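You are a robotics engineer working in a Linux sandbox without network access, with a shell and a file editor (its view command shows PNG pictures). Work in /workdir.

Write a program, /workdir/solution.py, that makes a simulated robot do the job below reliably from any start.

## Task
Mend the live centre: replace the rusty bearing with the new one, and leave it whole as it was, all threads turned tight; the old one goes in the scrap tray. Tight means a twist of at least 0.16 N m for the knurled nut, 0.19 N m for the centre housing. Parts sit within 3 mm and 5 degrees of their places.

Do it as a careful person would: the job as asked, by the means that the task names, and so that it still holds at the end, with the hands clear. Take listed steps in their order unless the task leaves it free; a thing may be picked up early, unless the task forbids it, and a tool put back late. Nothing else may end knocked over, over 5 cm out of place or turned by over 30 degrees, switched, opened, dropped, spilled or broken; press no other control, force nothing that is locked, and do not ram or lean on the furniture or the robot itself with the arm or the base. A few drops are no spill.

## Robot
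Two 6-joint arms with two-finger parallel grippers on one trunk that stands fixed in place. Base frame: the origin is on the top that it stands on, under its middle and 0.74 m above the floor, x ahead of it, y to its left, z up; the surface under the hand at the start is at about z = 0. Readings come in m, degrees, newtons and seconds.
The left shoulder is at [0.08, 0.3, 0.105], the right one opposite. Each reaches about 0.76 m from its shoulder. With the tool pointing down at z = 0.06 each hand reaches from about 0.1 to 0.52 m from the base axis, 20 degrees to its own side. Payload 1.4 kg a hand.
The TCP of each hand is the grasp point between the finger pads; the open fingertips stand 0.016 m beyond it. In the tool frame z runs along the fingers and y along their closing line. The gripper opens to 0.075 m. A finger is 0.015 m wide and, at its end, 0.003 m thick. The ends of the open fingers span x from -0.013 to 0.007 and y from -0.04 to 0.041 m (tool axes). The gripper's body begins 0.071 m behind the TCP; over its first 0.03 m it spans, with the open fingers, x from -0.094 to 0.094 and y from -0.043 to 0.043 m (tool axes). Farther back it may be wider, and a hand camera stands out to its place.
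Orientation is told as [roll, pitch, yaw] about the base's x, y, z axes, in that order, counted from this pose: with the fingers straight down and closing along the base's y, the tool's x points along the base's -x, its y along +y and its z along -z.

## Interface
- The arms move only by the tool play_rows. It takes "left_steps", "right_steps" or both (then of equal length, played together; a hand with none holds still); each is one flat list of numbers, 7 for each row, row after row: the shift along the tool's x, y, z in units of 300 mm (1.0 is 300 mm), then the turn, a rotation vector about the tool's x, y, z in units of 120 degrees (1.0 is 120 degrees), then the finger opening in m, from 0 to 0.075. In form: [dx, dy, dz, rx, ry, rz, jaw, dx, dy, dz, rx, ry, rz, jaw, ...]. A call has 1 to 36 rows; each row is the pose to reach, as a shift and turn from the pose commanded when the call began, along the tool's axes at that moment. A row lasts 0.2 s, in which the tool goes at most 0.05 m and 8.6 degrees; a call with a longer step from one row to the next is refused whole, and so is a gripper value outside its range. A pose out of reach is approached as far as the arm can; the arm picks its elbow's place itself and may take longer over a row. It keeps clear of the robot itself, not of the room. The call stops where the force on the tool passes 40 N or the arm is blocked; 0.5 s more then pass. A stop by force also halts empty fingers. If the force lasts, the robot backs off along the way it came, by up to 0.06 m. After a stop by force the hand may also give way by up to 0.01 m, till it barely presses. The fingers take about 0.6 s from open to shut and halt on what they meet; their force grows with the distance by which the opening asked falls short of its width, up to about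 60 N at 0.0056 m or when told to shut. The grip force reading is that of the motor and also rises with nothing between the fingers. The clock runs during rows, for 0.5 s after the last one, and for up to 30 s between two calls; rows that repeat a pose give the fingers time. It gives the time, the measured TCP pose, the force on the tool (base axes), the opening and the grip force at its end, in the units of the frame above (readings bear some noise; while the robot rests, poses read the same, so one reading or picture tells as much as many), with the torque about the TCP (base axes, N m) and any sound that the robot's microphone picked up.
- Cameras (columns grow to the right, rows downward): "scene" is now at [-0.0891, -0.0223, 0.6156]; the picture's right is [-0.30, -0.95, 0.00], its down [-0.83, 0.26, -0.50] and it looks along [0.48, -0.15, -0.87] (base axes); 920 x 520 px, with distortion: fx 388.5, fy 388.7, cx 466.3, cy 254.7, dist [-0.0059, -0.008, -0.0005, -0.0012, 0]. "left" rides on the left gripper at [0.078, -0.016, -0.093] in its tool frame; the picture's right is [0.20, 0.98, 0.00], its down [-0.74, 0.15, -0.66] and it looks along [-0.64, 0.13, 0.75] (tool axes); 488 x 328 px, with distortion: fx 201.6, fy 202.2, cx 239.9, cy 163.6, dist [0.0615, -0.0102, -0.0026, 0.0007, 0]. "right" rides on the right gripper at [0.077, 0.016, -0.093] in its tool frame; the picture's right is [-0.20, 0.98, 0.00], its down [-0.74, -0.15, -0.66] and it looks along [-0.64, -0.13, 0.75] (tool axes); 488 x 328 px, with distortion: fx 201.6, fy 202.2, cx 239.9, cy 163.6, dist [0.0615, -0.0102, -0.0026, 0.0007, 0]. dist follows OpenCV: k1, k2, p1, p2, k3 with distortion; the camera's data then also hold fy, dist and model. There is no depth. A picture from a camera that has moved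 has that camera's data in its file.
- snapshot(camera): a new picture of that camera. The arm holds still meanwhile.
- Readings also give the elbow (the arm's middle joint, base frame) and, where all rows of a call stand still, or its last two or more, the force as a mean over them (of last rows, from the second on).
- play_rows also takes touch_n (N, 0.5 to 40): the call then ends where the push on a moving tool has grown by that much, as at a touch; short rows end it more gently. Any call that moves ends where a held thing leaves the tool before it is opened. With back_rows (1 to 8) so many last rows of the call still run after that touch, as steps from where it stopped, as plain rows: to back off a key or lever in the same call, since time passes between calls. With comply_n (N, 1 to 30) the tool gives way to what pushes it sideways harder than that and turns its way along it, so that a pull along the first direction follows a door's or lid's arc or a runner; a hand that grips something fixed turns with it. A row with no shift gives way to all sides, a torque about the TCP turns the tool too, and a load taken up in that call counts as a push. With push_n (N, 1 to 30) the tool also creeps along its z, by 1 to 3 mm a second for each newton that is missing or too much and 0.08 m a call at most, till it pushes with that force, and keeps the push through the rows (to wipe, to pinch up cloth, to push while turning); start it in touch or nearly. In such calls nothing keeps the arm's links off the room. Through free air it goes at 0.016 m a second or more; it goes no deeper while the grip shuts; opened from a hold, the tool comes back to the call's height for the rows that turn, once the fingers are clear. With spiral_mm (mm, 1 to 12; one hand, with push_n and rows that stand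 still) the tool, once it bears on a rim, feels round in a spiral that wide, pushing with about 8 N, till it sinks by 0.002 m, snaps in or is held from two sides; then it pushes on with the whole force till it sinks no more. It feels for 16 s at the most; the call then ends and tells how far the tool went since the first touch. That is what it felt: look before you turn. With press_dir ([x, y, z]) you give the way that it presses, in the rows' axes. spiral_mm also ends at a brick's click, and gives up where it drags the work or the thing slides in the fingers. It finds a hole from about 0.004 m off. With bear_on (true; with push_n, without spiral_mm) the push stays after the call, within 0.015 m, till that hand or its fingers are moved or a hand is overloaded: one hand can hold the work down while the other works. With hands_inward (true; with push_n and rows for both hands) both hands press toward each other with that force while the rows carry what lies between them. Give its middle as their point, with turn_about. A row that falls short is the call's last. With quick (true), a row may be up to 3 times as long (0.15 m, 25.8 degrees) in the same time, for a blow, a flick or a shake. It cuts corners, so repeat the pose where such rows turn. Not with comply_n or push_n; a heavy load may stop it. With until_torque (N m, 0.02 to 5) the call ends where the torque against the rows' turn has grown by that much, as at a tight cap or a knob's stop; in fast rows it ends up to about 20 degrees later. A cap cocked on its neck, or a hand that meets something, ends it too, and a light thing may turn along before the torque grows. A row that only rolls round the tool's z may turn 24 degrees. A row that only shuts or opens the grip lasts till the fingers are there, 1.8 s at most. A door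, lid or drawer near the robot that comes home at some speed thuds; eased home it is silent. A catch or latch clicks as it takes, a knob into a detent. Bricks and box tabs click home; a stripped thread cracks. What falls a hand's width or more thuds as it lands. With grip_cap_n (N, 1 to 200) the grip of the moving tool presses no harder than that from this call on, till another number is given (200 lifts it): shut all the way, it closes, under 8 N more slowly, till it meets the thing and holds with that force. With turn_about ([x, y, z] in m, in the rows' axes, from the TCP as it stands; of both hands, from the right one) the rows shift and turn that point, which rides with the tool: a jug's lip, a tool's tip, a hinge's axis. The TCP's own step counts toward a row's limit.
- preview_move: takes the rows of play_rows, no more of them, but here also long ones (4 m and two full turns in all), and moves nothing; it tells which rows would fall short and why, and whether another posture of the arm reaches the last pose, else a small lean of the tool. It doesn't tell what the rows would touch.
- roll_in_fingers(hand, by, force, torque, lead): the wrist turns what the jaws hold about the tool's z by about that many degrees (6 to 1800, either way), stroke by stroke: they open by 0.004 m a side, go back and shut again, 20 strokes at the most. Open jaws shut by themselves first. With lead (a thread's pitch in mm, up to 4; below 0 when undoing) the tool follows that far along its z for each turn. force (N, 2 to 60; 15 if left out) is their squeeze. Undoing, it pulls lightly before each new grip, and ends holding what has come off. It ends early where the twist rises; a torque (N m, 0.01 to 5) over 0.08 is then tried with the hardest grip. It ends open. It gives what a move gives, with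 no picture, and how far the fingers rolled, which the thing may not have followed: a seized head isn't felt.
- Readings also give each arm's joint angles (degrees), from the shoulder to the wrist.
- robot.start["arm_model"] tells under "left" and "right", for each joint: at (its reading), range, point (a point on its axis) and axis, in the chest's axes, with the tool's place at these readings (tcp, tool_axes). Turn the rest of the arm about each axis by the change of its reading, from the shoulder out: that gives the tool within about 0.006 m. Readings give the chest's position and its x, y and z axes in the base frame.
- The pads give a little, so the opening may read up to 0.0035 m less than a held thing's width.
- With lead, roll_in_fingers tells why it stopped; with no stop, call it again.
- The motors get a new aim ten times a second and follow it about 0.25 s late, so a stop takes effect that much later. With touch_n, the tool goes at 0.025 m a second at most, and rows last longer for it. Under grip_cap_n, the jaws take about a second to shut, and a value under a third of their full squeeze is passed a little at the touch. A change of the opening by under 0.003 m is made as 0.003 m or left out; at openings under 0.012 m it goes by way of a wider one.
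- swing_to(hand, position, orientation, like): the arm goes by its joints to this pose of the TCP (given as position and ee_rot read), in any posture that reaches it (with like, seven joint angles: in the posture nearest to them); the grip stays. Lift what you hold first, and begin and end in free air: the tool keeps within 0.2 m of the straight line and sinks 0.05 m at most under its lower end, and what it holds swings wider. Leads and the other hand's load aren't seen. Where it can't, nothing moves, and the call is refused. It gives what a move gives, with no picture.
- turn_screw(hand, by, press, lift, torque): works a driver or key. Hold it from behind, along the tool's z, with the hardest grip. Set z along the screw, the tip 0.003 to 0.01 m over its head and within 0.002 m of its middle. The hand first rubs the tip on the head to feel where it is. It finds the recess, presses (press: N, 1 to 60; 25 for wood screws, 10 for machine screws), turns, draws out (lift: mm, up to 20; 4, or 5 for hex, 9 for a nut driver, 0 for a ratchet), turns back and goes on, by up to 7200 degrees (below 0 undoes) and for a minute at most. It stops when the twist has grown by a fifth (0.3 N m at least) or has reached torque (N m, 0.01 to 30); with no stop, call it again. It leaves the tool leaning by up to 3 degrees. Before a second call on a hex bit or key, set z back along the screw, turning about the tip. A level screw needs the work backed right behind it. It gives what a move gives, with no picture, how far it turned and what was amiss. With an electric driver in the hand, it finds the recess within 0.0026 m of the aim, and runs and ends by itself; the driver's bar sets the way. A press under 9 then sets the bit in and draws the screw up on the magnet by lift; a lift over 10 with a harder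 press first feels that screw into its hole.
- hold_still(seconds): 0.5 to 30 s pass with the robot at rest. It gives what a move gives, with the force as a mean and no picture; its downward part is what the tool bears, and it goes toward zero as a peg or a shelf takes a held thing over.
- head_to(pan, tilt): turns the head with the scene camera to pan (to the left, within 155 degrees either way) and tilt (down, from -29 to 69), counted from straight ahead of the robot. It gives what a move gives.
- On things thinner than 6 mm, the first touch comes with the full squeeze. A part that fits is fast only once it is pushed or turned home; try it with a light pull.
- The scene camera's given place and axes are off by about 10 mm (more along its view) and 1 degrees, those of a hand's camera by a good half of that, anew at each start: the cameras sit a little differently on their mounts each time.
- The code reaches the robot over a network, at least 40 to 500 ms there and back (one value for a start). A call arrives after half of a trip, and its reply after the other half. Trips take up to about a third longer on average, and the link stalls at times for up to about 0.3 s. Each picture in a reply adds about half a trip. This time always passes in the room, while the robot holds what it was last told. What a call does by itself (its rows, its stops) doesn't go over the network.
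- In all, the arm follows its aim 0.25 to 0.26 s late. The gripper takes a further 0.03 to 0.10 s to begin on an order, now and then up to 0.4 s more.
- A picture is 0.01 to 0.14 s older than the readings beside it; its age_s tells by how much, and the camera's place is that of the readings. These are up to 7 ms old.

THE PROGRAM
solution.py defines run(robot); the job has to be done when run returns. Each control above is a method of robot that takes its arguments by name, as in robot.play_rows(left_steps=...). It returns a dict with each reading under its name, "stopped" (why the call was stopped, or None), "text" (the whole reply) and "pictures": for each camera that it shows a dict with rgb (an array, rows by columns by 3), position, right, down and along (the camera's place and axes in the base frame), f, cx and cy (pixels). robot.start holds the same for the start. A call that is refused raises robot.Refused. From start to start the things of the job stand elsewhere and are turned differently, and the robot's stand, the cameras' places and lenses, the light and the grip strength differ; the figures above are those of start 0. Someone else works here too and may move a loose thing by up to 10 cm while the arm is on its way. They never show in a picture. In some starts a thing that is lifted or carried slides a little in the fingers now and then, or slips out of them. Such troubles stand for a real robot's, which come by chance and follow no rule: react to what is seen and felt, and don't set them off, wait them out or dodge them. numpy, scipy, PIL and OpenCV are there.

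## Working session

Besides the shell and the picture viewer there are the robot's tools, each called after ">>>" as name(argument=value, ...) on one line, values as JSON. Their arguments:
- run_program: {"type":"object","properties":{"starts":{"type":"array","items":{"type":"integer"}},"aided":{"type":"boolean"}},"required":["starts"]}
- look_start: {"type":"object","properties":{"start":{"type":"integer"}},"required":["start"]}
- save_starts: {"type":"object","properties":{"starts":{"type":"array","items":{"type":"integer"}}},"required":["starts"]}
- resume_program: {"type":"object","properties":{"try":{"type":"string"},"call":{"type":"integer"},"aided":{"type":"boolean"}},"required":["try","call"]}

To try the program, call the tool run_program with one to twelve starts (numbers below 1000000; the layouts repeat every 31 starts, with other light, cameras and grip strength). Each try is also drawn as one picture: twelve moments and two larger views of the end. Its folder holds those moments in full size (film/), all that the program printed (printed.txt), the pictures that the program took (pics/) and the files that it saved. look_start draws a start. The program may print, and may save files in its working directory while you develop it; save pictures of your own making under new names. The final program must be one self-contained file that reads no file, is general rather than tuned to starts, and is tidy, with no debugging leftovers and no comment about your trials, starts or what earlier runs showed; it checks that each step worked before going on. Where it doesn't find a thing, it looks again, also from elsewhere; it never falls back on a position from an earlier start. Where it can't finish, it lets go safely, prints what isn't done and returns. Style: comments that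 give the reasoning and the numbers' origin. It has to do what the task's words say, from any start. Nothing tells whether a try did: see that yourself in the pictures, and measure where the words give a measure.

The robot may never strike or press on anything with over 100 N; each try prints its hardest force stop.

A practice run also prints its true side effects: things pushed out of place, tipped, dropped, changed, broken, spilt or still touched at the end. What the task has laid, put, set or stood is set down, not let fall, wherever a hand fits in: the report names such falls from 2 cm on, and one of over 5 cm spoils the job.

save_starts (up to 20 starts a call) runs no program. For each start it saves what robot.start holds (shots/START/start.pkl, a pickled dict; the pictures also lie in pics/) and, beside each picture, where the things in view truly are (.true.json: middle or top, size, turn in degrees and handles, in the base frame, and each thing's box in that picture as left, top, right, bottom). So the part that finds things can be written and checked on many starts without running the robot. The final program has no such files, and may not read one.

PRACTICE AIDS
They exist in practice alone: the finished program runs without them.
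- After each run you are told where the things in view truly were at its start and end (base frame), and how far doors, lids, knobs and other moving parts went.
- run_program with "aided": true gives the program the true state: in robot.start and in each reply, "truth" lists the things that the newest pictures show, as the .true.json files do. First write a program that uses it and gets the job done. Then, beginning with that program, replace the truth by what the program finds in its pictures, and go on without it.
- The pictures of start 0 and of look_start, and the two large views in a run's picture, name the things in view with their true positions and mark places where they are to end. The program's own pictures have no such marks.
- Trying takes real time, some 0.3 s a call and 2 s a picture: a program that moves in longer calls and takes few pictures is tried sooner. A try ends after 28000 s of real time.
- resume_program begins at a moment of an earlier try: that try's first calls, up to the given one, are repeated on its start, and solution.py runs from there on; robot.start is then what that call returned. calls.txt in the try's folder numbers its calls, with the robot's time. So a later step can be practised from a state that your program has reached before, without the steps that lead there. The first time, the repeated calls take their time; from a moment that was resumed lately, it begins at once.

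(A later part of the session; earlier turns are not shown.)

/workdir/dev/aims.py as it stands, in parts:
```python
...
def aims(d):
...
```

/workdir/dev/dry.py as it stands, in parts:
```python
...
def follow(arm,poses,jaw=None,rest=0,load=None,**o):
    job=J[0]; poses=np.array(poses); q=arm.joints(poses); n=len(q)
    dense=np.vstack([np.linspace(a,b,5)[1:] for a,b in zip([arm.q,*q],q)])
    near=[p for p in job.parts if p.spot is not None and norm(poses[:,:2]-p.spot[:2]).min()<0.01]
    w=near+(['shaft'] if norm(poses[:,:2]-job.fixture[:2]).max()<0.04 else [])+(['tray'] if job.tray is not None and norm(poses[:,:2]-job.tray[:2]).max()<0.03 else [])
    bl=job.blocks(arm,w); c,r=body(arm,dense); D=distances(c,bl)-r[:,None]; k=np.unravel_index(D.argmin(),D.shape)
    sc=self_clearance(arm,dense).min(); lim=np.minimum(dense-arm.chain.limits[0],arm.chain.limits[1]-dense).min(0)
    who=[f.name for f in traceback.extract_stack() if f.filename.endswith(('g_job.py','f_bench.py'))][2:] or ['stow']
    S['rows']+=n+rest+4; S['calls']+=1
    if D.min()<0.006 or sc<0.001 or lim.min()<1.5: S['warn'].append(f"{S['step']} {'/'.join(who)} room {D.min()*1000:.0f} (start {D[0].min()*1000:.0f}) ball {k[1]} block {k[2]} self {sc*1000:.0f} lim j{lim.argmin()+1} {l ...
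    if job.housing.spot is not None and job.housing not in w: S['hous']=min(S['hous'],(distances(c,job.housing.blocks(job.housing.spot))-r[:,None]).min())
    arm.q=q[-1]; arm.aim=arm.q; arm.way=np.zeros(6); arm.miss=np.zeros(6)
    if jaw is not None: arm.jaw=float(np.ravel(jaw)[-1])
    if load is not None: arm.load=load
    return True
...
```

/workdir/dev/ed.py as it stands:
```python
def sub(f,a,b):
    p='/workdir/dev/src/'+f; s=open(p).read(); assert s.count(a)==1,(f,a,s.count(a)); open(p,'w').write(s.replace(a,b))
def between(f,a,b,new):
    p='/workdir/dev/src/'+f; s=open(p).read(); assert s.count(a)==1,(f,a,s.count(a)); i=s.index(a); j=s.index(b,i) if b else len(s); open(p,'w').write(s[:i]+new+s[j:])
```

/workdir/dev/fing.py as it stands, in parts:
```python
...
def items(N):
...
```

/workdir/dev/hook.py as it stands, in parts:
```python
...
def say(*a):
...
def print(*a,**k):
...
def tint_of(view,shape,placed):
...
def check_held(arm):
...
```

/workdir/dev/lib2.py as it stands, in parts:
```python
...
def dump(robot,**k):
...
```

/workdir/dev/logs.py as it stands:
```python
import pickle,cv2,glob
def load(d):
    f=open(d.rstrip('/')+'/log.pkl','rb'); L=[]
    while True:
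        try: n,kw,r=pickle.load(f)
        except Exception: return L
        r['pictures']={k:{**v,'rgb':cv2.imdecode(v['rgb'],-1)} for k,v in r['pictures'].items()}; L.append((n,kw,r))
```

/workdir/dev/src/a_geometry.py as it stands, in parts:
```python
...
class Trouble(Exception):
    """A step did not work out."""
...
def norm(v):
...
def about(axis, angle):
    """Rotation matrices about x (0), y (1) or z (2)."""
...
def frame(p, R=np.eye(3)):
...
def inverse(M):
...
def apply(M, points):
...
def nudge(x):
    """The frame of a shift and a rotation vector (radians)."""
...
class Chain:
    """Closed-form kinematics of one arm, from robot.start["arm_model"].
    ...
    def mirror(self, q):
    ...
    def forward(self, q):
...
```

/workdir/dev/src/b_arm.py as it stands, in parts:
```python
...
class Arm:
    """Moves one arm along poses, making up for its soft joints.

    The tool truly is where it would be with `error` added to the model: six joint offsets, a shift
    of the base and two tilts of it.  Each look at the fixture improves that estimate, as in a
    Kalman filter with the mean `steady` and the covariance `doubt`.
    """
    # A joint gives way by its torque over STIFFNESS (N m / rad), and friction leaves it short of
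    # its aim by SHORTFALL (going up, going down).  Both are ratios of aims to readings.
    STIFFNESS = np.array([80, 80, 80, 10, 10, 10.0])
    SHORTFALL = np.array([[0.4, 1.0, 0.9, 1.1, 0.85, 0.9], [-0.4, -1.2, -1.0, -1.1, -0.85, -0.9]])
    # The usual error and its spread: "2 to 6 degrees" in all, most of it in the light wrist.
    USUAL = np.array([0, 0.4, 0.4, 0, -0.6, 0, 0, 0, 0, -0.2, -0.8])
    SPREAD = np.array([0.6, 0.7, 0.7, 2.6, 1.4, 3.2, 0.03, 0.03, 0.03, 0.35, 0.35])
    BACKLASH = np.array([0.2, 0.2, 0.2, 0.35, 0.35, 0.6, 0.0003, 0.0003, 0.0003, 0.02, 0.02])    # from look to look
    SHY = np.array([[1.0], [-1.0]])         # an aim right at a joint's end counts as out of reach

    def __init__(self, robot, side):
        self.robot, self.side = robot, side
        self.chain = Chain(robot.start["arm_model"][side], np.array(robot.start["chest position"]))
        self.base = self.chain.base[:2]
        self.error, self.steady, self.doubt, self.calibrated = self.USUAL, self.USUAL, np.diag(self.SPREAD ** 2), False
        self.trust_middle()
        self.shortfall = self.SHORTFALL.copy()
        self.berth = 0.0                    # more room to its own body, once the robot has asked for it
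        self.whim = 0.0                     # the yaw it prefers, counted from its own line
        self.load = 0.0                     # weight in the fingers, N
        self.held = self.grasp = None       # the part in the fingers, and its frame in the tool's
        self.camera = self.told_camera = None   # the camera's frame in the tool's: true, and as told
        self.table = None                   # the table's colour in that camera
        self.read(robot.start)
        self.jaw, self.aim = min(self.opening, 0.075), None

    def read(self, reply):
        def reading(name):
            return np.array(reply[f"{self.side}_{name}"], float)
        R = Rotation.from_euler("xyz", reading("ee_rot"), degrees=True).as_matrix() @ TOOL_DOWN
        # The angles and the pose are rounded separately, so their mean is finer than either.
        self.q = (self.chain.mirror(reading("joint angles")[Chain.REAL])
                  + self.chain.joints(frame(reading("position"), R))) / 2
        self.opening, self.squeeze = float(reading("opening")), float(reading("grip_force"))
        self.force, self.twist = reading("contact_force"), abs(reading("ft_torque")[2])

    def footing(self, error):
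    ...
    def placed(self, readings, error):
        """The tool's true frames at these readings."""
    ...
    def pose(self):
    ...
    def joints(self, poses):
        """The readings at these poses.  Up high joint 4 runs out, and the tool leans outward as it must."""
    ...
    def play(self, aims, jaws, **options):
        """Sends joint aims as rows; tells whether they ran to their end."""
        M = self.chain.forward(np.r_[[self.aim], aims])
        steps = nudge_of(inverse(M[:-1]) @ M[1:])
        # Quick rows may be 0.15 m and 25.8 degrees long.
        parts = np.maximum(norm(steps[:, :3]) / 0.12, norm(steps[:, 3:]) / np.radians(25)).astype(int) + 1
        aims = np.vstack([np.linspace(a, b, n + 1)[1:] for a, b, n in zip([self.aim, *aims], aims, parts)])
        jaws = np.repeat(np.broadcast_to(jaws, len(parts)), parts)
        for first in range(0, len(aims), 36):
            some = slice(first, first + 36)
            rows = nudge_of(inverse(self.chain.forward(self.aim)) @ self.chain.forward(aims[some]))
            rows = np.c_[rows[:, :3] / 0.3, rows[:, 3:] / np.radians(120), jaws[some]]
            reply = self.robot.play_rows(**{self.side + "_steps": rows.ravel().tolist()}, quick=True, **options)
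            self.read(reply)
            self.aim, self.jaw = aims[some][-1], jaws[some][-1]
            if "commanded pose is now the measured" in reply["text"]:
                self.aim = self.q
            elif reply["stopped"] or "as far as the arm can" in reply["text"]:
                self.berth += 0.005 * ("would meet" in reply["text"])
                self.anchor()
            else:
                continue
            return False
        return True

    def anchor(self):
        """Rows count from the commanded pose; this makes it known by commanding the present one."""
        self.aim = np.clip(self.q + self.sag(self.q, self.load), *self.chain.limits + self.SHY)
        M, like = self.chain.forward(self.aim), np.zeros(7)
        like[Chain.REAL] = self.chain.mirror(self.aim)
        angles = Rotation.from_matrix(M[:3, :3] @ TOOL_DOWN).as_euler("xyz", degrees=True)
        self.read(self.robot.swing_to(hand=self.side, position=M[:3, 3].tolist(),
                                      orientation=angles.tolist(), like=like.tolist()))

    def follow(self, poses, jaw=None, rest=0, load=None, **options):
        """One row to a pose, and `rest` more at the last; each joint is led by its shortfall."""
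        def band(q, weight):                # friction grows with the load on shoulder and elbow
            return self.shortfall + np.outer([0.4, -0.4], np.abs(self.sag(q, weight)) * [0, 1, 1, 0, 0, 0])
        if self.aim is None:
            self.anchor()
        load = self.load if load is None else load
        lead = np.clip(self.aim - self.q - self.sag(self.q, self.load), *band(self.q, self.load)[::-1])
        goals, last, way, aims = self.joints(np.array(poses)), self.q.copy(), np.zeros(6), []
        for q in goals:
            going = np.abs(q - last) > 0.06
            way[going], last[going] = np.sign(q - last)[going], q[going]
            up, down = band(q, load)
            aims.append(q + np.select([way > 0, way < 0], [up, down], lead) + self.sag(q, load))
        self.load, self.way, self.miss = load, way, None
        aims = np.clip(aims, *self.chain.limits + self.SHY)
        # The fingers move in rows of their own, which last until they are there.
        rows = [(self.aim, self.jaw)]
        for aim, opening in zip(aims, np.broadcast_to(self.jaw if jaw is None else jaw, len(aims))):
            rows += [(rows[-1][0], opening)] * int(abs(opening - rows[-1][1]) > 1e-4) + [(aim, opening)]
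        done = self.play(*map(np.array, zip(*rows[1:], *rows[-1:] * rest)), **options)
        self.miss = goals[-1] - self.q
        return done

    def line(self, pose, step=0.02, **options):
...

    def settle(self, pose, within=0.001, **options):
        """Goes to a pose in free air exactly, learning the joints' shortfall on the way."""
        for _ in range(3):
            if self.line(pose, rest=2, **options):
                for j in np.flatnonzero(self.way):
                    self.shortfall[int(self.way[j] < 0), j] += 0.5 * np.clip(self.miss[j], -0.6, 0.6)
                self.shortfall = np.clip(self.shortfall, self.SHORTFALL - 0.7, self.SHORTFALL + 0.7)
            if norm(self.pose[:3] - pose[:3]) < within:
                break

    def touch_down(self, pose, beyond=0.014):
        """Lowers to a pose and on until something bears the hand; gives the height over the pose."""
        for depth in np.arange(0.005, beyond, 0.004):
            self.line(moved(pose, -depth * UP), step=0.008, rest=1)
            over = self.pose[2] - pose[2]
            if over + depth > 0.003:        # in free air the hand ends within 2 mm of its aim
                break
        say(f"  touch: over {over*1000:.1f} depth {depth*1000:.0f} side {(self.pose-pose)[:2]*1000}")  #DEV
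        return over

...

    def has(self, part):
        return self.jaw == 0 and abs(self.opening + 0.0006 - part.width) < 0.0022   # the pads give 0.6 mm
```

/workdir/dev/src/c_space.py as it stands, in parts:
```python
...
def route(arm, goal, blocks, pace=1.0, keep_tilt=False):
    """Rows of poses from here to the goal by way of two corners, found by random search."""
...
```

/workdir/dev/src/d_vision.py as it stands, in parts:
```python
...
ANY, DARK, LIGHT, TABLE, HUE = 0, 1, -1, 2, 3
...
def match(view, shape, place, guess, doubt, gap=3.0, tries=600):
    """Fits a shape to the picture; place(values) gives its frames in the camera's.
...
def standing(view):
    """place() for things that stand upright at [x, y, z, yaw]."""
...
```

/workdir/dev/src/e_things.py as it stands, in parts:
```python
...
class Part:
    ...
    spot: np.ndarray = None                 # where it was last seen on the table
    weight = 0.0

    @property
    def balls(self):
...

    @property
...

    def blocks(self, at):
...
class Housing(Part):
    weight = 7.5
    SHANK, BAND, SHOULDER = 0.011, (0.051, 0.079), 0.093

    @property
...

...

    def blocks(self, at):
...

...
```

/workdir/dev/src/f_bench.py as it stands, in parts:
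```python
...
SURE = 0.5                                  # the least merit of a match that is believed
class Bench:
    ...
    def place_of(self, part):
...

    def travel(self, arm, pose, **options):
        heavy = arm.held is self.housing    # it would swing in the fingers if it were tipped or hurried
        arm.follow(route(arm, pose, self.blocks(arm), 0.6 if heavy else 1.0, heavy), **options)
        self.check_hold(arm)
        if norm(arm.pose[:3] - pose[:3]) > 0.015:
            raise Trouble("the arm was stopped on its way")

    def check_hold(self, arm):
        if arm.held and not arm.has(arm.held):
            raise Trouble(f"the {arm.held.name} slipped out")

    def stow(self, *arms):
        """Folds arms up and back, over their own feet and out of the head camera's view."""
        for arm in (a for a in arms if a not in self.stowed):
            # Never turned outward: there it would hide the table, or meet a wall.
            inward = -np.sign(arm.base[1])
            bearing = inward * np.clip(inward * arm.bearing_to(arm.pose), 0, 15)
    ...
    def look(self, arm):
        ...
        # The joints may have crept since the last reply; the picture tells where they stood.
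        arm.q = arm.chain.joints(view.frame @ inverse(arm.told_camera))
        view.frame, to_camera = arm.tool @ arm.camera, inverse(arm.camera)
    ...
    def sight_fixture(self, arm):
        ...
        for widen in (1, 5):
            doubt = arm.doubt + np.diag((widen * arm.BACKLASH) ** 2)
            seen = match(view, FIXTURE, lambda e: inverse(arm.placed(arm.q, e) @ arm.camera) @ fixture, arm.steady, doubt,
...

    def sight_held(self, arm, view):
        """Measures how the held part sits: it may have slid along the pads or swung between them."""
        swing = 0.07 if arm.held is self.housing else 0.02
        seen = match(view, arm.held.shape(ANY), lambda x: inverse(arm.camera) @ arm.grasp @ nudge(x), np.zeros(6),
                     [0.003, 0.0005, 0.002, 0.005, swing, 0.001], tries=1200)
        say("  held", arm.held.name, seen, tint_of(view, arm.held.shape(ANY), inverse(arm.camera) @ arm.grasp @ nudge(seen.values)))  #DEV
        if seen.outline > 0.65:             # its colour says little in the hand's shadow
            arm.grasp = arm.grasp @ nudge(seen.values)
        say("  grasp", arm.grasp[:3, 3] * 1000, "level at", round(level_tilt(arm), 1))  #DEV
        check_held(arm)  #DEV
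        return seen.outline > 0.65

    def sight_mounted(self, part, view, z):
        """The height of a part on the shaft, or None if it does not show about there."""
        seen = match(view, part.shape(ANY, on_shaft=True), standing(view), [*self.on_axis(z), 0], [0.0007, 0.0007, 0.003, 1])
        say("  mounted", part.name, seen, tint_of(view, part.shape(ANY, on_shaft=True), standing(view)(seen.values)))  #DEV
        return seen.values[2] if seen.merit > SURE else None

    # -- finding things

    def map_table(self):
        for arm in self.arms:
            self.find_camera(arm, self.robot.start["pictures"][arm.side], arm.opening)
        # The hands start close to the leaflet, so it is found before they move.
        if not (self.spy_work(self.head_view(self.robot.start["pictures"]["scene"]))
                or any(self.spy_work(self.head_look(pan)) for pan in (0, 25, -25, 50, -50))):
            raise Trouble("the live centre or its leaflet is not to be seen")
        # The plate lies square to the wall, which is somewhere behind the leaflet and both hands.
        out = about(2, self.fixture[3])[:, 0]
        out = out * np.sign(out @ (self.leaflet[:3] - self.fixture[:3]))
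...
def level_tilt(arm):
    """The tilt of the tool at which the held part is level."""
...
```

```bash
cd /workdir && cat > /tmp/w/hyst3.py <<'EOF'
import sys,pickle,collections; sys.path[:0]=['/workdir/dev']
from aims import *
rows=pickle.load(open('/tmp/w/hyst.pkl','rb'))
by=collections.defaultdict(list)
for ep in rows: by[ep[0]['d']].append(ep)
f=lambda l:np.tanh(l/.5)
for d,eps in by.items():
    X=[];Y=[]
    for ep in eps:
        x=[];y=[]
        for s in ep:
            P=apply(s['chain'].forward(s['q']+np.r_[np.zeros((1,6)),0.01*np.eye(6)]),np.array([[0,0,0.013]]))[:,0]
            J=(P[1:]-P[0]).T/0.01
            x.append(J*f(s['lead'])); y.append(s['true']-P[0])
        x=np.array(x);y=np.array(y)
        X.append((x-x.mean(0)).reshape(-1,6)); Y.append((y-y.mean(0)).ravel())
    X=np.vstack(X)[:,:5];Y=np.concatenate(Y); w=np.ones(len(Y))
    for _ in range(5):
        c=np.linalg.lstsq(X*w[:,None],Y*w,rcond=None)[0]; r=Y-X@c; w=1/np.sqrt(1+(r/0.001)**2)
    print(d,c,'rms before',Y.reshape(-1,3).std(0)*1000,'after',r.reshape(-1,3).std(0)*1000, len(Y)//3)
ep=max(by['runs/026_start9'],key=len)
for s in ep:
    P=apply(s['chain'].forward(s['q']),np.array([[0,0,0.013]]))[0]
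    print(s['k'],s['name'][:6],'q',s['q'],'lead',s['lead'],'off',(s['true']-P)*1000@about(2,s['q'][0]),s['tilt'])
EOF
python3 /tmp/w/hyst3.py
```

```text
runs/026_start14 [-0.27 -0.1  -0.04 -0.16 -0.16] rms before [0.83 0.75 0.51] after [0.4  0.46 0.39] 70
runs/026_start25 [-0.27 -0.08 -0.02 -0.08 -0.16] rms before [0.51 0.58 0.36] after [0.3  0.32 0.26] 39
runs/026_start9 [-0.32 -0.08 -0.03 -0.16 -0.18] rms before [0.98 1.08 0.5 ] after [0.45 0.79 0.37] 73
runs/028_start14 [-0.26 -0.06 -0.02 -0.19 -0.06] rms before [0.54 1.   0.36] after [0.38 0.39 0.26] 28
runs/028_start9 [-0.29 -0.06 -0.02 -0.12 -0.12] rms before [0.8  0.76 0.35] after [0.27 0.41 0.28] 32
297 knurle q [62.47  9.57 86.91 81.56 90.42 -1.47] lead [ 0.08 -1.01 -0.06 -0.69  0.83 -0.62] off [-8.51 -3.21  0.44] 1
299 knurle q [63.21  9.71 88.8  80.19 90.44 -1.24] lead [ 0.44  1.02 -0.24 -0.49  0.82  0.89] off [-8.19 -5.04  1.97] 1
300 knurle q [62.79  9.22 88.07 80.55 90.48 -1.11] lead [-0.19 -1.06 -1.96  1.25  1.    0.82] off [-7.83 -3.48 -0.17] 0
301 knurle q [63.21  9.37 87.91 80.61 90.43 -1.09] lead [ 0.34  1.3  -1.93  1.28  1.06  0.78] off [-7.45 -5.18  0.88] 0
304 knurle q [57.67  6.72 91.4  79.74 90.1  37.76] lead [ 0.28  1.29 -1.65  1.49  1.23  0.32] off [-5.47 -4.14  1.54] 1
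305 knurle q [64.48  9.64 86.36 81.68 90.68 -8.61] lead [ 0.36 -1.26 -1.58  1.41  0.81 -2.  ] off [-8.29 -5.14  0.51] 1
306 knurle q [63.04 10.12 86.07 82.06 90.33 -1.21] lead [-0.32  0.8  -1.26  1.05 -0.93  0.91] off [-7.77 -4.1   1.46] 1
308 knurle q [63.03  9.99 87.62 80.89 90.34 -0.92] lead [-0.27 -1.56  0.68 -0.79 -0.99  0.88] off [-9.03 -4.3   1.38] 1
309 knurle q [63.02  9.99 87.69 80.82 90.39 -0.93] lead [-0.24 -1.71  0.65 -0.73 -1.03  0.92] off [-8.18 -3.64  0.7 ] 1
310 knurle q [63.08  9.93 87.7  80.82 90.34 -0.87] lead [-0.28 -1.8   0.66 -0.69 -1.01  0.86] off [-9.01 -4.58  0.48] 1
313 knurle q [57.91  6.89 91.2  79.82 90.6  38.2 ] lead [ 0.23  0.91 -1.28  1.23  0.94  0.3 ] off [-5.28 -3.45  1.73] 2
314 knurle q [64.21  9.79 86.49 81.79 90.2  -8.83] lead [ 0.64  1.12 -1.67  1.44 -0.95 -1.52] off [-8.27 -5.62  0.67] 2
315 knurle q [63.01  9.82 86.17 82.05 90.48 -0.99] lead [-0.28  1.11 -1.45  1.2   0.86  0.98] off [-7.66 -2.76  1.51] 2
317 knurle q [62.59  9.99 87.69 80.76 90.48 -1.41] lead [-0.23  1.09  0.51 -0.63  0.86 -0.76] off [-8.38 -3.16  1.75] 1
318 knurle q [62.9   9.81 87.47 81.11 90.58 -1.3 ] lead [ 0.2  -1.6  -1.61  1.02  0.95  0.86] off [-7.62 -4.38  0.87] 1
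319 knurle q [62.6   9.88 88.24 80.57 90.54 -1.3 ] lead [-0.21  1.15 -0.12 -0.36  0.96  0.85] off [-8.31 -2.72  1.44] 1
322 knurle q [56.91  7.72 90.69 79.79 90.66 37.61] lead [-0.14  0.49 -1.25  1.42  0.98  0.56] off [-3.98 -2.65  0.53] 1
323 knurle q [63.81  9.91 85.69 82.01 90.42 -8.89] lead [ 0.55 -1.62 -0.98  1.17 -0.98 -1.86] off [-6.83 -5.68  0.02] 1
324 knurle q [63.09  9.72 86.07 82.1  90.68 -1.01] lead [-0.36 -1.54  0.7   1.05  0.83  0.87] off [-6.39 -2.99  0.61] 1
326 knurle q [63.09  9.82 87.45 80.92 90.39 -0.91] lead [-0.3   1.15  0.26 -0.42 -0.93  0.8 ] off [-7.22 -4.43  0.99] 0
327 knurle q [63.09  9.8  87.62 81.18 90.64 -0.91] lead [-0.3   1.18  0.08  0.97  0.89  0.81] off [-6.76 -3.19  1.33] 0
328 knurle q [63.03 10.   87.11 80.99 90.38 -0.92] lead [-0.27  0.98 -1.32 -0.44 -0.84  0.82] off [-7.5  -3.68  1.46] 0
331 knurle q [57.37  8.16 90.73 79.94 90.61 37.26] lead [ 0.32  0.26 -1.22  0.94  1.09  0.74] off [-4.45 -4.46  0.54] 1
332 knurle q [64.42  9.99 86.2  81.94 90.72 -8.53] lead [ 0.3  -1.76 -1.45  1.29  0.77 -1.82] off [-7.06 -4.36 -0.65] 1
333 knurle q [63.24  9.3  86.39 82.21 90.39 -0.76] lead [-0.54 -1.42  0.55  0.95 -0.75  0.65] off [-6.2  -3.44  0.85] 1
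335 knurle q [63.56  9.57 87.31 81.77 90.29 -0.49] lead [ 0.12  1.03  0.84 -1.26 -0.87  0.89] off [-7.05 -5.48  0.78] 1
336 knurle q [63.3   9.5  87.58 81.32 90.4  -0.3 ] lead [-0.2  -1.69  0.85 -1.11 -0.92  0.72] off [-7.92 -4.05  0.78] 1
337 knurle q [63.5   9.43 87.59 81.23 90.39 -0.45] lead [ 0.09 -1.65  0.99 -1.19 -0.94 -0.82] off [-8.25 -4.88  0.53] 1
340 knurle q [58.2   6.38 91.85 79.41 90.62 38.48] lead [ 0.18  1.22 -1.78  1.31  1.18  0.53] off [-4.27 -4.92  1.18] 2
341 knurle q [64.43  9.69 86.41 82.02 90.42 -8.07] lead [ 0.47  0.89 -1.23  1.16 -0.97 -1.83] off [-6.59 -6.12  0.73] 1
342 knurle q [62.94  9.51 86.5  82.19 90.33 -1.16] lead [-0.17 -1.67  1.01  0.98 -0.88  1.21] off [-5.99 -4.14  0.24] 1
344 knurle q [63.2   9.   88.47 80.64 90.39 -0.55] lead [ 0.12 -1.68  0.86 -0.82 -0.97  0.75] off [-7.59 -4.78  0.26] 1
345 knurle q [63.3   8.97 88.47 81.01 90.34 -0.7 ] lead [-0.01 -1.67  0.86  0.92 -0.96 -0.78] off [-5.94 -5.26 -0.07] 1
348 knurle q [57.81  6.14 91.95 79.68 90.51 38.25] lead [ 0.13  0.97 -1.29  1.13  1.08  0.35] off [-4.27 -4.36  1.35] 2
349 knurle q [64.11  9.13 87.27 81.62 90.21 -8.39] lead [ 0.59  0.97 -1.48  1.4  -0.84 -1.69] off [-6.4  -5.86  0.76] 1
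350 knurle q [63.29  9.36 86.75 81.89 90.48 -0.96] lead [-0.52  1.23 -1.52  1.21  0.77  0.93] off [-6.32 -3.21  0.67] 1
352 knurle q [63.01  8.76 89.01 80.57 90.54 -0.99] lead [-0.54 -1.32  0.22 -0.69  0.69 -1.02] off [-6.92 -2.63  0.3 ] 1
353 knurle q [62.89  8.89 88.92 80.79 90.49 -1.21] lead [-0.58  1.32 -2.03  1.02  0.75 -0.91] off [-6.83 -3.44  1.37] 1
354 knurle q [62.53  9.11 88.05 80.84 90.53 -1.27] lead [-0.32  1.21 -1.37  0.99  0.95 -0.85] off [-6.11 -2.86  1.06] 1
357 knurle q [56.77  6.51 91.5  79.99 90.68 37.41] lead [-0.3   0.83 -0.97  1.05  0.75  0.26] off [-4.44 -2.84  1.16] 2
358 knurle q [64.02  9.07 87.22 81.8  90.51 -8.78] lead [ 0.2  -1.42 -1.57  1.18 -0.91 -1.96] off [-7.11 -5.99  0.13] 1
359 knurle q [64.    9.13 86.74 82.23 90.49 -9.6 ] lead [ 0.16  1.23 -1.73  1.18 -0.88 -0.09] off [-7.21 -5.33  0.31] 1
360 knurle q [ 65.41   9.11  87.66  81.72  90.48 -18.09] lead [ 0.3   1.21  0.11 -0.56 -0.81 -1.16] off [-7.9  -5.68  0.9 ] 1
362 knurle q [ 65.49   9.16  88.53  80.49  90.17 -18.3 ] lead [ 0.42  1.06  0.6  -0.88 -1.02 -1.21] off [-8.24 -6.06  1.23] 1
363 knurle q [ 65.51   9.08  88.79  80.28  89.99 -18.88] lead [ 0.55 -1.56  0.35 -0.7  -0.88 -0.77] off [-8.22 -6.26  0.01] 1
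364 knurle q [ 65.53   8.98  88.38  80.6   90.22 -18.72] lead [ 0.67 -1.49 -1.34  0.83  0.82  0.93] off [-7.46 -5.32 -0.24] 1
```

```bash
cd /workdir && cat > /tmp/w/hyst.py <<'EOF'
import sys,glob,pickle; sys.path[:0]=['/workdir/dev']
from aims import *
out={}
for d in sorted(glob.glob('runs/02[568]_start*')):
    seq=[]
    for k,a,q0,a0,am,q,r,kw in aims(d):
        M=a.chain.forward(q); held=None
        if a.squeeze>10 and a.opening>0.02 and a.opening<0.04:
            for t in r.get('truth') or []:
                if 'centre' in t and 'housing' not in t['name'] and norm(np.array(t['centre'])-M[:3,3])<0.03 and t['foot_top_z'][0]>0.1275 and t['foot_top_z'][0]<0.16: held=t
        seq.append(dict(k=k,side=a.side,q0=q0,a0=a0,am=am,q=q,held=held,chain=a.chain,F=a.force,opening=a.opening,kw={x:y for x,y in kw.items() if 'steps' not in x}))
    out[d]=seq
pickle.dump(out,open('/tmp/w/hyst.pkl','wb'))
EOF
python3 /tmp/w/hyst.py
cat > /tmp/w/hyst2.py <<'EOF'
import sys,pickle; sys.path[:0]=['/workdir/dev']
from aims import *
D=pickle.load(open('/tmp/w/hyst.pkl','rb'))
SH=Arm.SHORTFALL
def m_tanh(w):
    return lambda s,e: np.tanh((e['am'][-1]-e['q'])/w)
def m_play(c):
    def f(s,e):
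        m=e['q0'].copy(); lead=e['am'][-1]-e['q']
        for a in e['am'][:-1]:
            n=np.clip(m,a-SH[0]*1.1,a-SH[1]*1.1); s=np.clip(s+(n-m)/c,-1,1); m=n
        return np.clip(s+(e['q']-m)/c,-1,1)
    return f
def m_end(c):
    return lambda s,e: np.clip(s+(e['q']-e['q0'])/c,-1,1)
def m_mix(c,w):
    return lambda s,e: np.clip((e['am'][-1]-e['q'])/(w*SH[0])+0.5*np.clip(s+(e['q']-e['q0'])/c,-1,1),-1,1)
for name,f in [('tanh.5',m_tanh(.5)),('tanh.2',m_tanh(.2)),('tanhSH',m_tanh(SH[0]*.5))]+[(f'play{c}',m_play(c)) for c in (.05,.15,.3)]+[(f'end{c}',m_end(c)) for c in (.05,.15,.3)]+[(f'mix{c},{w}',m_mix(c,w)) for c in (.05,.15,.3) for w in (.5,1,2)]:
    X=[];Y=[]
    for d,seq in D.items():
        S={'left':np.zeros(6),'right':np.zeros(6)}; x=[];y=[];last=None
        for e in seq:
            s=S[e['side']]=f(S[e['side']],e)
            if e['held']:
                P=apply(e['chain'].forward(e['q']+np.r_[np.zeros((1,6)),0.01*np.eye(6)]),np.array([[0,0,0.013]]))[:,0]
                J=(P[1:]-P[0]).T/0.01; now=(e['k'],e['held']['name'],J*s,np.array(e['held']['centre'])-P[0],e['q'])
                if last and now[0]-last[0]<=2 and now[1]==last[1] and abs(now[4][5]-last[4][5])<10: X.append(now[2]-last[2]); Y.append(now[3]-last[3])
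                last=now
    X=np.vstack(X)[:,:5];Y=np.concatenate(Y); w=np.ones(len(Y))
    for _ in range(5):
        c=np.linalg.lstsq(X*w[:,None],Y*w,rcond=None)[0]; r=Y-X@c; w=1/np.sqrt(1+(r/0.001)**2)
    print(name,c,'rms before',Y.reshape(-1,3).std(0)*1000,'after',r.reshape(-1,3).std(0)*1000,'mad %.3f'%(np.median(np.abs(r))*1480), len(Y)//3)
EOF
python3 /tmp/w/hyst2.py
```

```text
tanh.5 [-0.31 -0.07 -0.03 -0.13 -0.15] rms before [1.09 0.94 0.61] after [0.46 0.51 0.47] mad 0.498 189
tanh.2 [-0.2  -0.06 -0.03 -0.12 -0.14] rms before [1.09 0.94 0.61] after [0.47 0.51 0.47] mad 0.496 189
tanhSH [-0.2  -0.07 -0.03 -0.14 -0.15] rms before [1.09 0.94 0.61] after [0.47 0.5  0.47] mad 0.486 189
play0.05 [-0.15 -0.04 -0.01 -0.1  -0.12] rms before [1.09 0.94 0.61] after [0.78 0.68 0.57] mad 0.646 189
play0.15 [-0.18 -0.06 -0.01 -0.12 -0.17] rms before [1.09 0.94 0.61] after [0.54 0.59 0.55] mad 0.546 189
play0.3 [-0.26 -0.08 -0.03 -0.15 -0.28] rms before [1.09 0.94 0.61] after [0.51 0.58 0.53] mad 0.512 189
end0.05 [-0.16 -0.06 -0.02 -0.1  -0.13] rms before [1.09 0.94 0.61] after [0.51 0.59 0.51] mad 0.541 189
end0.15 [-0.17 -0.07 -0.02 -0.11 -0.16] rms before [1.09 0.94 0.61] after [0.47 0.59 0.51] mad 0.491 189
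end0.3 [-0.25 -0.07 -0.02 -0.11 -0.28] rms before [1.09 0.94 0.61] after [0.53 0.63 0.54] mad 0.526 189
mix0.05,0.5 [-0.17 -0.06 -0.03 -0.12 -0.14] rms before [1.09 0.94 0.61] after [0.47 0.51 0.47] mad 0.486 189
mix0.05,1 [-0.18 -0.06 -0.03 -0.12 -0.14] rms before [1.09 0.94 0.61] after [0.46 0.51 0.47] mad 0.478 189
mix0.05,2 [-0.2  -0.07 -0.03 -0.13 -0.14] rms before [1.09 0.94 0.61] after [0.46 0.52 0.48] mad 0.481 189
mix0.15,0.5 [-0.17 -0.06 -0.03 -0.12 -0.14] rms before [1.09 0.94 0.61] after [0.46 0.5  0.47] mad 0.476 189
mix0.15,1 [-0.18 -0.06 -0.03 -0.13 -0.14] rms before [1.09 0.94 0.61] after [0.45 0.5  0.47] mad 0.485 189
mix0.15,2 [-0.2  -0.08 -0.03 -0.13 -0.16] rms before [1.09 0.94 0.61] after [0.44 0.52 0.48] mad 0.483 189
mix0.3,0.5 [-0.18 -0.06 -0.03 -0.13 -0.14] rms before [1.09 0.94 0.61] after [0.47 0.51 0.47] mad 0.484 189
mix0.3,1 [-0.21 -0.07 -0.03 -0.13 -0.16] rms before [1.09 0.94 0.61] after [0.46 0.51 0.47] mad 0.471 189
mix0.3,2 [-0.25 -0.09 -0.03 -0.15 -0.21] rms before [1.09 0.94 0.61] after [0.46 0.53 0.48] mad 0.475 189
```

```bash
cd /workdir && cp -r dev/src /tmp/w/src_026 && cat > /tmp/w/ed1.py <<'EOF'
import sys; sys.path.insert(0,'/workdir/dev')
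from ed import *
f='b_arm.py'
between(f,"    SHORTFALL = np.array","    # The usual error",'''    SHORTFALL = np.array([[0.55, 1.1, 0.9, 1.25, 1.0, 1.05], [-0.55, -1.3, -1.0, -1.15, -1.0, -1.05]])
    PLAY = np.array([0.27, 0.07, 0.03, 0.13, 0.15, 0.15])   # a link trails its motor so far, by the hand camera
''')
sub(f,"    BACKLASH = np.array([0.2, 0.2, 0.2, 0.35, 0.35, 0.6, 0.0003,","    DRIFT = np.array([0.15, 0.2, 0.2, 0.35, 0.3, 0.5, 0.0003,")
sub('f_bench.py',"arm.BACKLASH","arm.DRIFT")
sub(f,'''        self.held = self.grasp = None       # the part in the fingers, and its frame in the tool's
''','''        self.held = self.grasp = None       # the part in the fingers, and its frame in the tool's
        self.taken = self.pinch = None      # that frame as it was taken; the opening when it was last seen
''')
sub(f,'''        self.read(robot.start)
        self.jaw, self.aim = min(self.opening, 0.075), None
''','''        self.aim = None                     # the commanded joint angles, where they are known
        self.read(robot.start)
        self.jaw = min(self.opening, 0.075)
''')
between(f,"        self.q = (self.chain.mirror(reading","        self.opening, self.squeeze",'''        self.take_in((self.chain.mirror(reading("joint angles")[Chain.REAL]) + self.chain.joints(frame(reading("position"), R))) / 2)
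''')
sub(f,'''        self.opening, self.squeeze = float(reading("opening")), float(reading("grip_force"))
        self.force, self.twist = reading("contact_force"), abs(reading("ft_torque")[2])
''','''        self.opening, self.stopped = float(reading("opening")), reply.get("stopped") or ""

    def take_in(self, motors):
        self.q = motors if self.aim is None else motors - self.PLAY * np.tanh((self.aim - motors) / 0.4)
''')
between(f,"            self.read(reply)\n            self.aim, self.jaw","    def anchor",'''            done = not (reply["stopped"] or "as far as the arm can" in reply["text"])
            self.aim, self.jaw = aims[some][-1] if done else None, jaws[some][-1]
            self.read(reply)
            if not done:
                self.aim = self.q if "commanded pose is now the measured" in reply["text"] else None
                self.berth = min(self.berth + 0.003 * ("would meet" in reply["text"]), 0.009)
                return False
        return True

''')
between(f,"    def follow(","        def band(",'''    def follow(self, poses, **options):
        return self.steer(self.joints(np.array(poses)), **options)

    def steer(self, goals, jaw=None, rest=0, load=None, **options):
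        """One row to a set of angles, and `rest` more at the last; each joint is led by its shortfall."""
''')
sub(f,"goals, last, way, aims = self.joints(np.array(poses)), self.q.copy(), np.zeros(6), []","last, way, aims = self.q.copy(), np.zeros(6), []")
sub(f,"        self.load, self.way, self.miss = load, way, None\n","        self.load = load\n")
sub(f,'''        self.miss = goals[-1] - self.q
        return done
''','''        if done and learn:
            for j in np.flatnonzero(way):
                self.shortfall[int(way[j] < 0), j] += learn * np.clip(goals[-1, j] - self.q[j], -0.8, 0.8)
            self.shortfall = np.clip(self.shortfall, self.SHORTFALL - 1.2, self.SHORTFALL + 1.2)
        return done
''')
sub(f,"def steer(self, goals, jaw=None, rest=0, load=None, **options):","def steer(self, goals, jaw=None, rest=0, load=None, learn=0.0, **options):")
between(f,"    def settle(","    def touch_down",'''    def settle(self, pose, within=0.002):
        """Goes to a pose in free air; the joints stick and slip, so it may take a few goes."""
        for _ in range(3):
            if norm(self.pose[:3] - pose[:3]) > within:
                self.line(pose, rest=2, learn=0.3)

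    def plumb(self, point, target, beyond):
        """Lowers a point of the tool through a target just below it, to within about 0.6 mm.

        Only the light wrist joints aim, always arriving from the same side.  Then only the shoulder
        moves, which near its own height goes straight down, while friction holds all the others.
        """
        wrist, shoulder, usual = np.array([0, 0, 0, 1, 1, 0]), np.array([0, 1, 0, 0, 0, 0]), self.shortfall.copy()
        for tries_left in range(5, -1, -1):
            at = apply(self.placed(self.q + np.r_[np.zeros((1, 6)), 0.01 * np.eye(6)], self.error), point[None])[:, 0]
            slopes = (at[1:] - at[0]).T / 0.01
            turn = np.linalg.pinv(slopes * (wrist + shoulder)) @ (target - at[0])
            say("  plumb miss", (slopes @ (turn * wrist) * 1000)[:2], "over", round((at[0, 2] - target[2]) * 1000, 1))  #DEV
            if norm(slopes @ (turn * wrist)) < 0.0006 or not tries_left:
                break
            self.steer(self.q + wrist * (turn.clip(-2.5, 2.5) - [[1.5], [1.5], [0.4], [0]]), rest=1, learn=0.7)
        check_held(self)  #DEV
        self.steer(self.q + shoulder * (turn - beyond / slopes[2, 1]) * np.linspace(0, 1, 5)[1:, None], rest=1)
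        self.shortfall = usual

''')
between(f,"    def has(self, part)","",'''    def has(self, part):
        """The pads give by about 1 mm."""
        return self.jaw == 0 and abs(self.opening + 0.001 - part.width) < part.leeway

    @property
    def held_at(self):
        return (self.tool @ self.grasp)[:3, 3]
''')
f='e_things.py'
sub(f,"    weight = 0.0\n","    sure: bool = True                       # false after a fall, until the fingers have had it again\n    weight, leeway = 0.0, 0.002\n")
sub(f,"    weight = 7.5\n    SHANK, BAND, SHOULDER = 0.011,","    weight, leeway = 7.5, 0.0036            # its shank tapers\n    SHANK, BAND, SHOULDER = 0.011,")
f='f_bench.py'
sub(f,"        arm.q = arm.chain.joints(view.frame @ inverse(arm.told_camera))","        arm.take_in(arm.chain.joints(view.frame @ inverse(arm.told_camera)))")
between(f,"    def travel(","    def stow(",'''    def travel(self, arm, pose, **options):
        heavy = arm.held is self.housing    # it would swing in the fingers if it were tipped or hurried
        poses = route(arm, pose, self.blocks(arm), 0.6 if heavy else 1.0, heavy)
        for leg in np.split(poses, [-5] if heavy and len(poses) > 8 else []):   # a halt to feel if it has slid
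            done = arm.follow(leg, **options)
            self.check_hold(arm)
            if not done and norm(arm.pose[:3] - leg[-1, :3]) > 0.015:
                raise Trouble("the arm was stopped on its way")

    def check_hold(self, arm):
        if arm.held and not arm.has(arm.held):
            raise Trouble(f"the {arm.held.name} slipped out")
        if arm.held is self.housing and abs(arm.opening - arm.pinch) > 0.0009:  # 1 cm along its taper
            raise Trouble("it slid in the fingers")

''')
between(f,"    def sight_held(","    # -- finding things",'''    def sight_held(self, arm, view):
        """Measures how the held part sits: it may have slid along the pads or swung between them."""
        def fit(guess, doubt, tries):
            seen = match(view, arm.held.shape(ANY), lambda x: inverse(arm.camera) @ guess @ nudge(x), np.zeros(6), doubt, tries=tries)
            say("  held", arm.held.name, seen, tint_of(view, arm.held.shape(ANY), inverse(arm.camera) @ guess @ nudge(seen.values)))  #DEV
            return seen.outline, guess @ nudge(seen.values)     # its colour says little in the hand's shadow

        heavy = arm.held is self.housing
        share, grasp = fit(arm.taken, [0.003, 0.0005, 0.002, 0.005, 0.07 if heavy else 0.015, 0.001], 1200)
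        if share < 0.8 or abs(arm.opening - arm.pinch) > 0.0009:
            wider = fit(arm.grasp, [0.012, 0.001, 0.02, 0.01, 0.15, 0.001] if heavy else [0.005, 0.0005, 0.004, 0.005, 0.15, 0.001], 6000)
            if wider[0] > max(share + 0.1, 0.65):
                share, grasp = wider
                arm.taken = grasp
        if share > 0.65:
            arm.grasp = grasp
        arm.pinch = arm.opening
        say("  grasp", arm.grasp[:3, 3] * 1000, "level at", round(level_tilt(arm), 1))  #DEV
        check_held(arm)  #DEV
        return share > 0.65

    def sight_mounted(self, part, view):
        """How far from its expected place a part on the shaft shows; None if it does not show there."""
        at, shape = self.place_of(part), part.shape(ANY, on_shaft=True)
        seen = match(view, shape, standing(view), [*at, 0], [0.002, 0.002, 0.003, 1], tries=1000)
        say("  mounted", part.name, seen, "off", (seen.values[:3] - at) * 1000, tint_of(view, shape, standing(view)(seen.values)))  #DEV
        return seen.values[:3] - at if seen.merit > SURE else None

''')
EOF
python3 /tmp/w/ed1.py; grep -n "held thing\|left the tool\|would meet\|as far as" runs/026_start*/out.txt | sed 's/.*g=[0-9.]* //' | cut -c1-300 | sort | uniq -c | sort -rn | head -20
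```

```text
      3 ['stopped in row 21 (right hand): the held thing left the tool; the commanded pose is now the measured one']
      3 ['stopped in row 19 (right hand): the held thing left the tool; the commanded pose is now the measured one']
      3 ['stopped in row 17 (right hand): the held thing left the tool; the commanded pose is now the measured one']
      2 ['stopped in row 18 (right hand): the held thing left the tool; the commanded pose is now the measured one']
      1 ['stopped in row 5 (right hand): the held thing left the tool; the commanded pose is now the measured one']
      1 ['stopped in row 4 (left hand): the held thing left the tool; the commanded pose is now the measured one']
      1 ['stopped in row 26 (right hand): the held thing left the tool; the commanded pose is now the measured one']
      1 ['stopped in row 25 (right hand): the held thing left the tool; the commanded pose is now the measured one']
      1 ['stopped in row 24 (right hand): the held thing left the tool; the commanded pose is now the measured one']
      1 ['stopped in row 22 (right hand): the held thing left the tool; the commanded pose is now the measured one']
      1 ['stopped in row 2 (left hand): the held thing left the tool; the commanded pose is now the measured one']
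      1 ['stopped in row 15 (right hand): the held thing left the tool; the commanded pose is now the measured one']
      1 ["right hand out of reach, approached as far as the arm can: row 17 (row 17: the arm would meet the robot's body; short by 0.018 m and 5.0 degrees)"]
```

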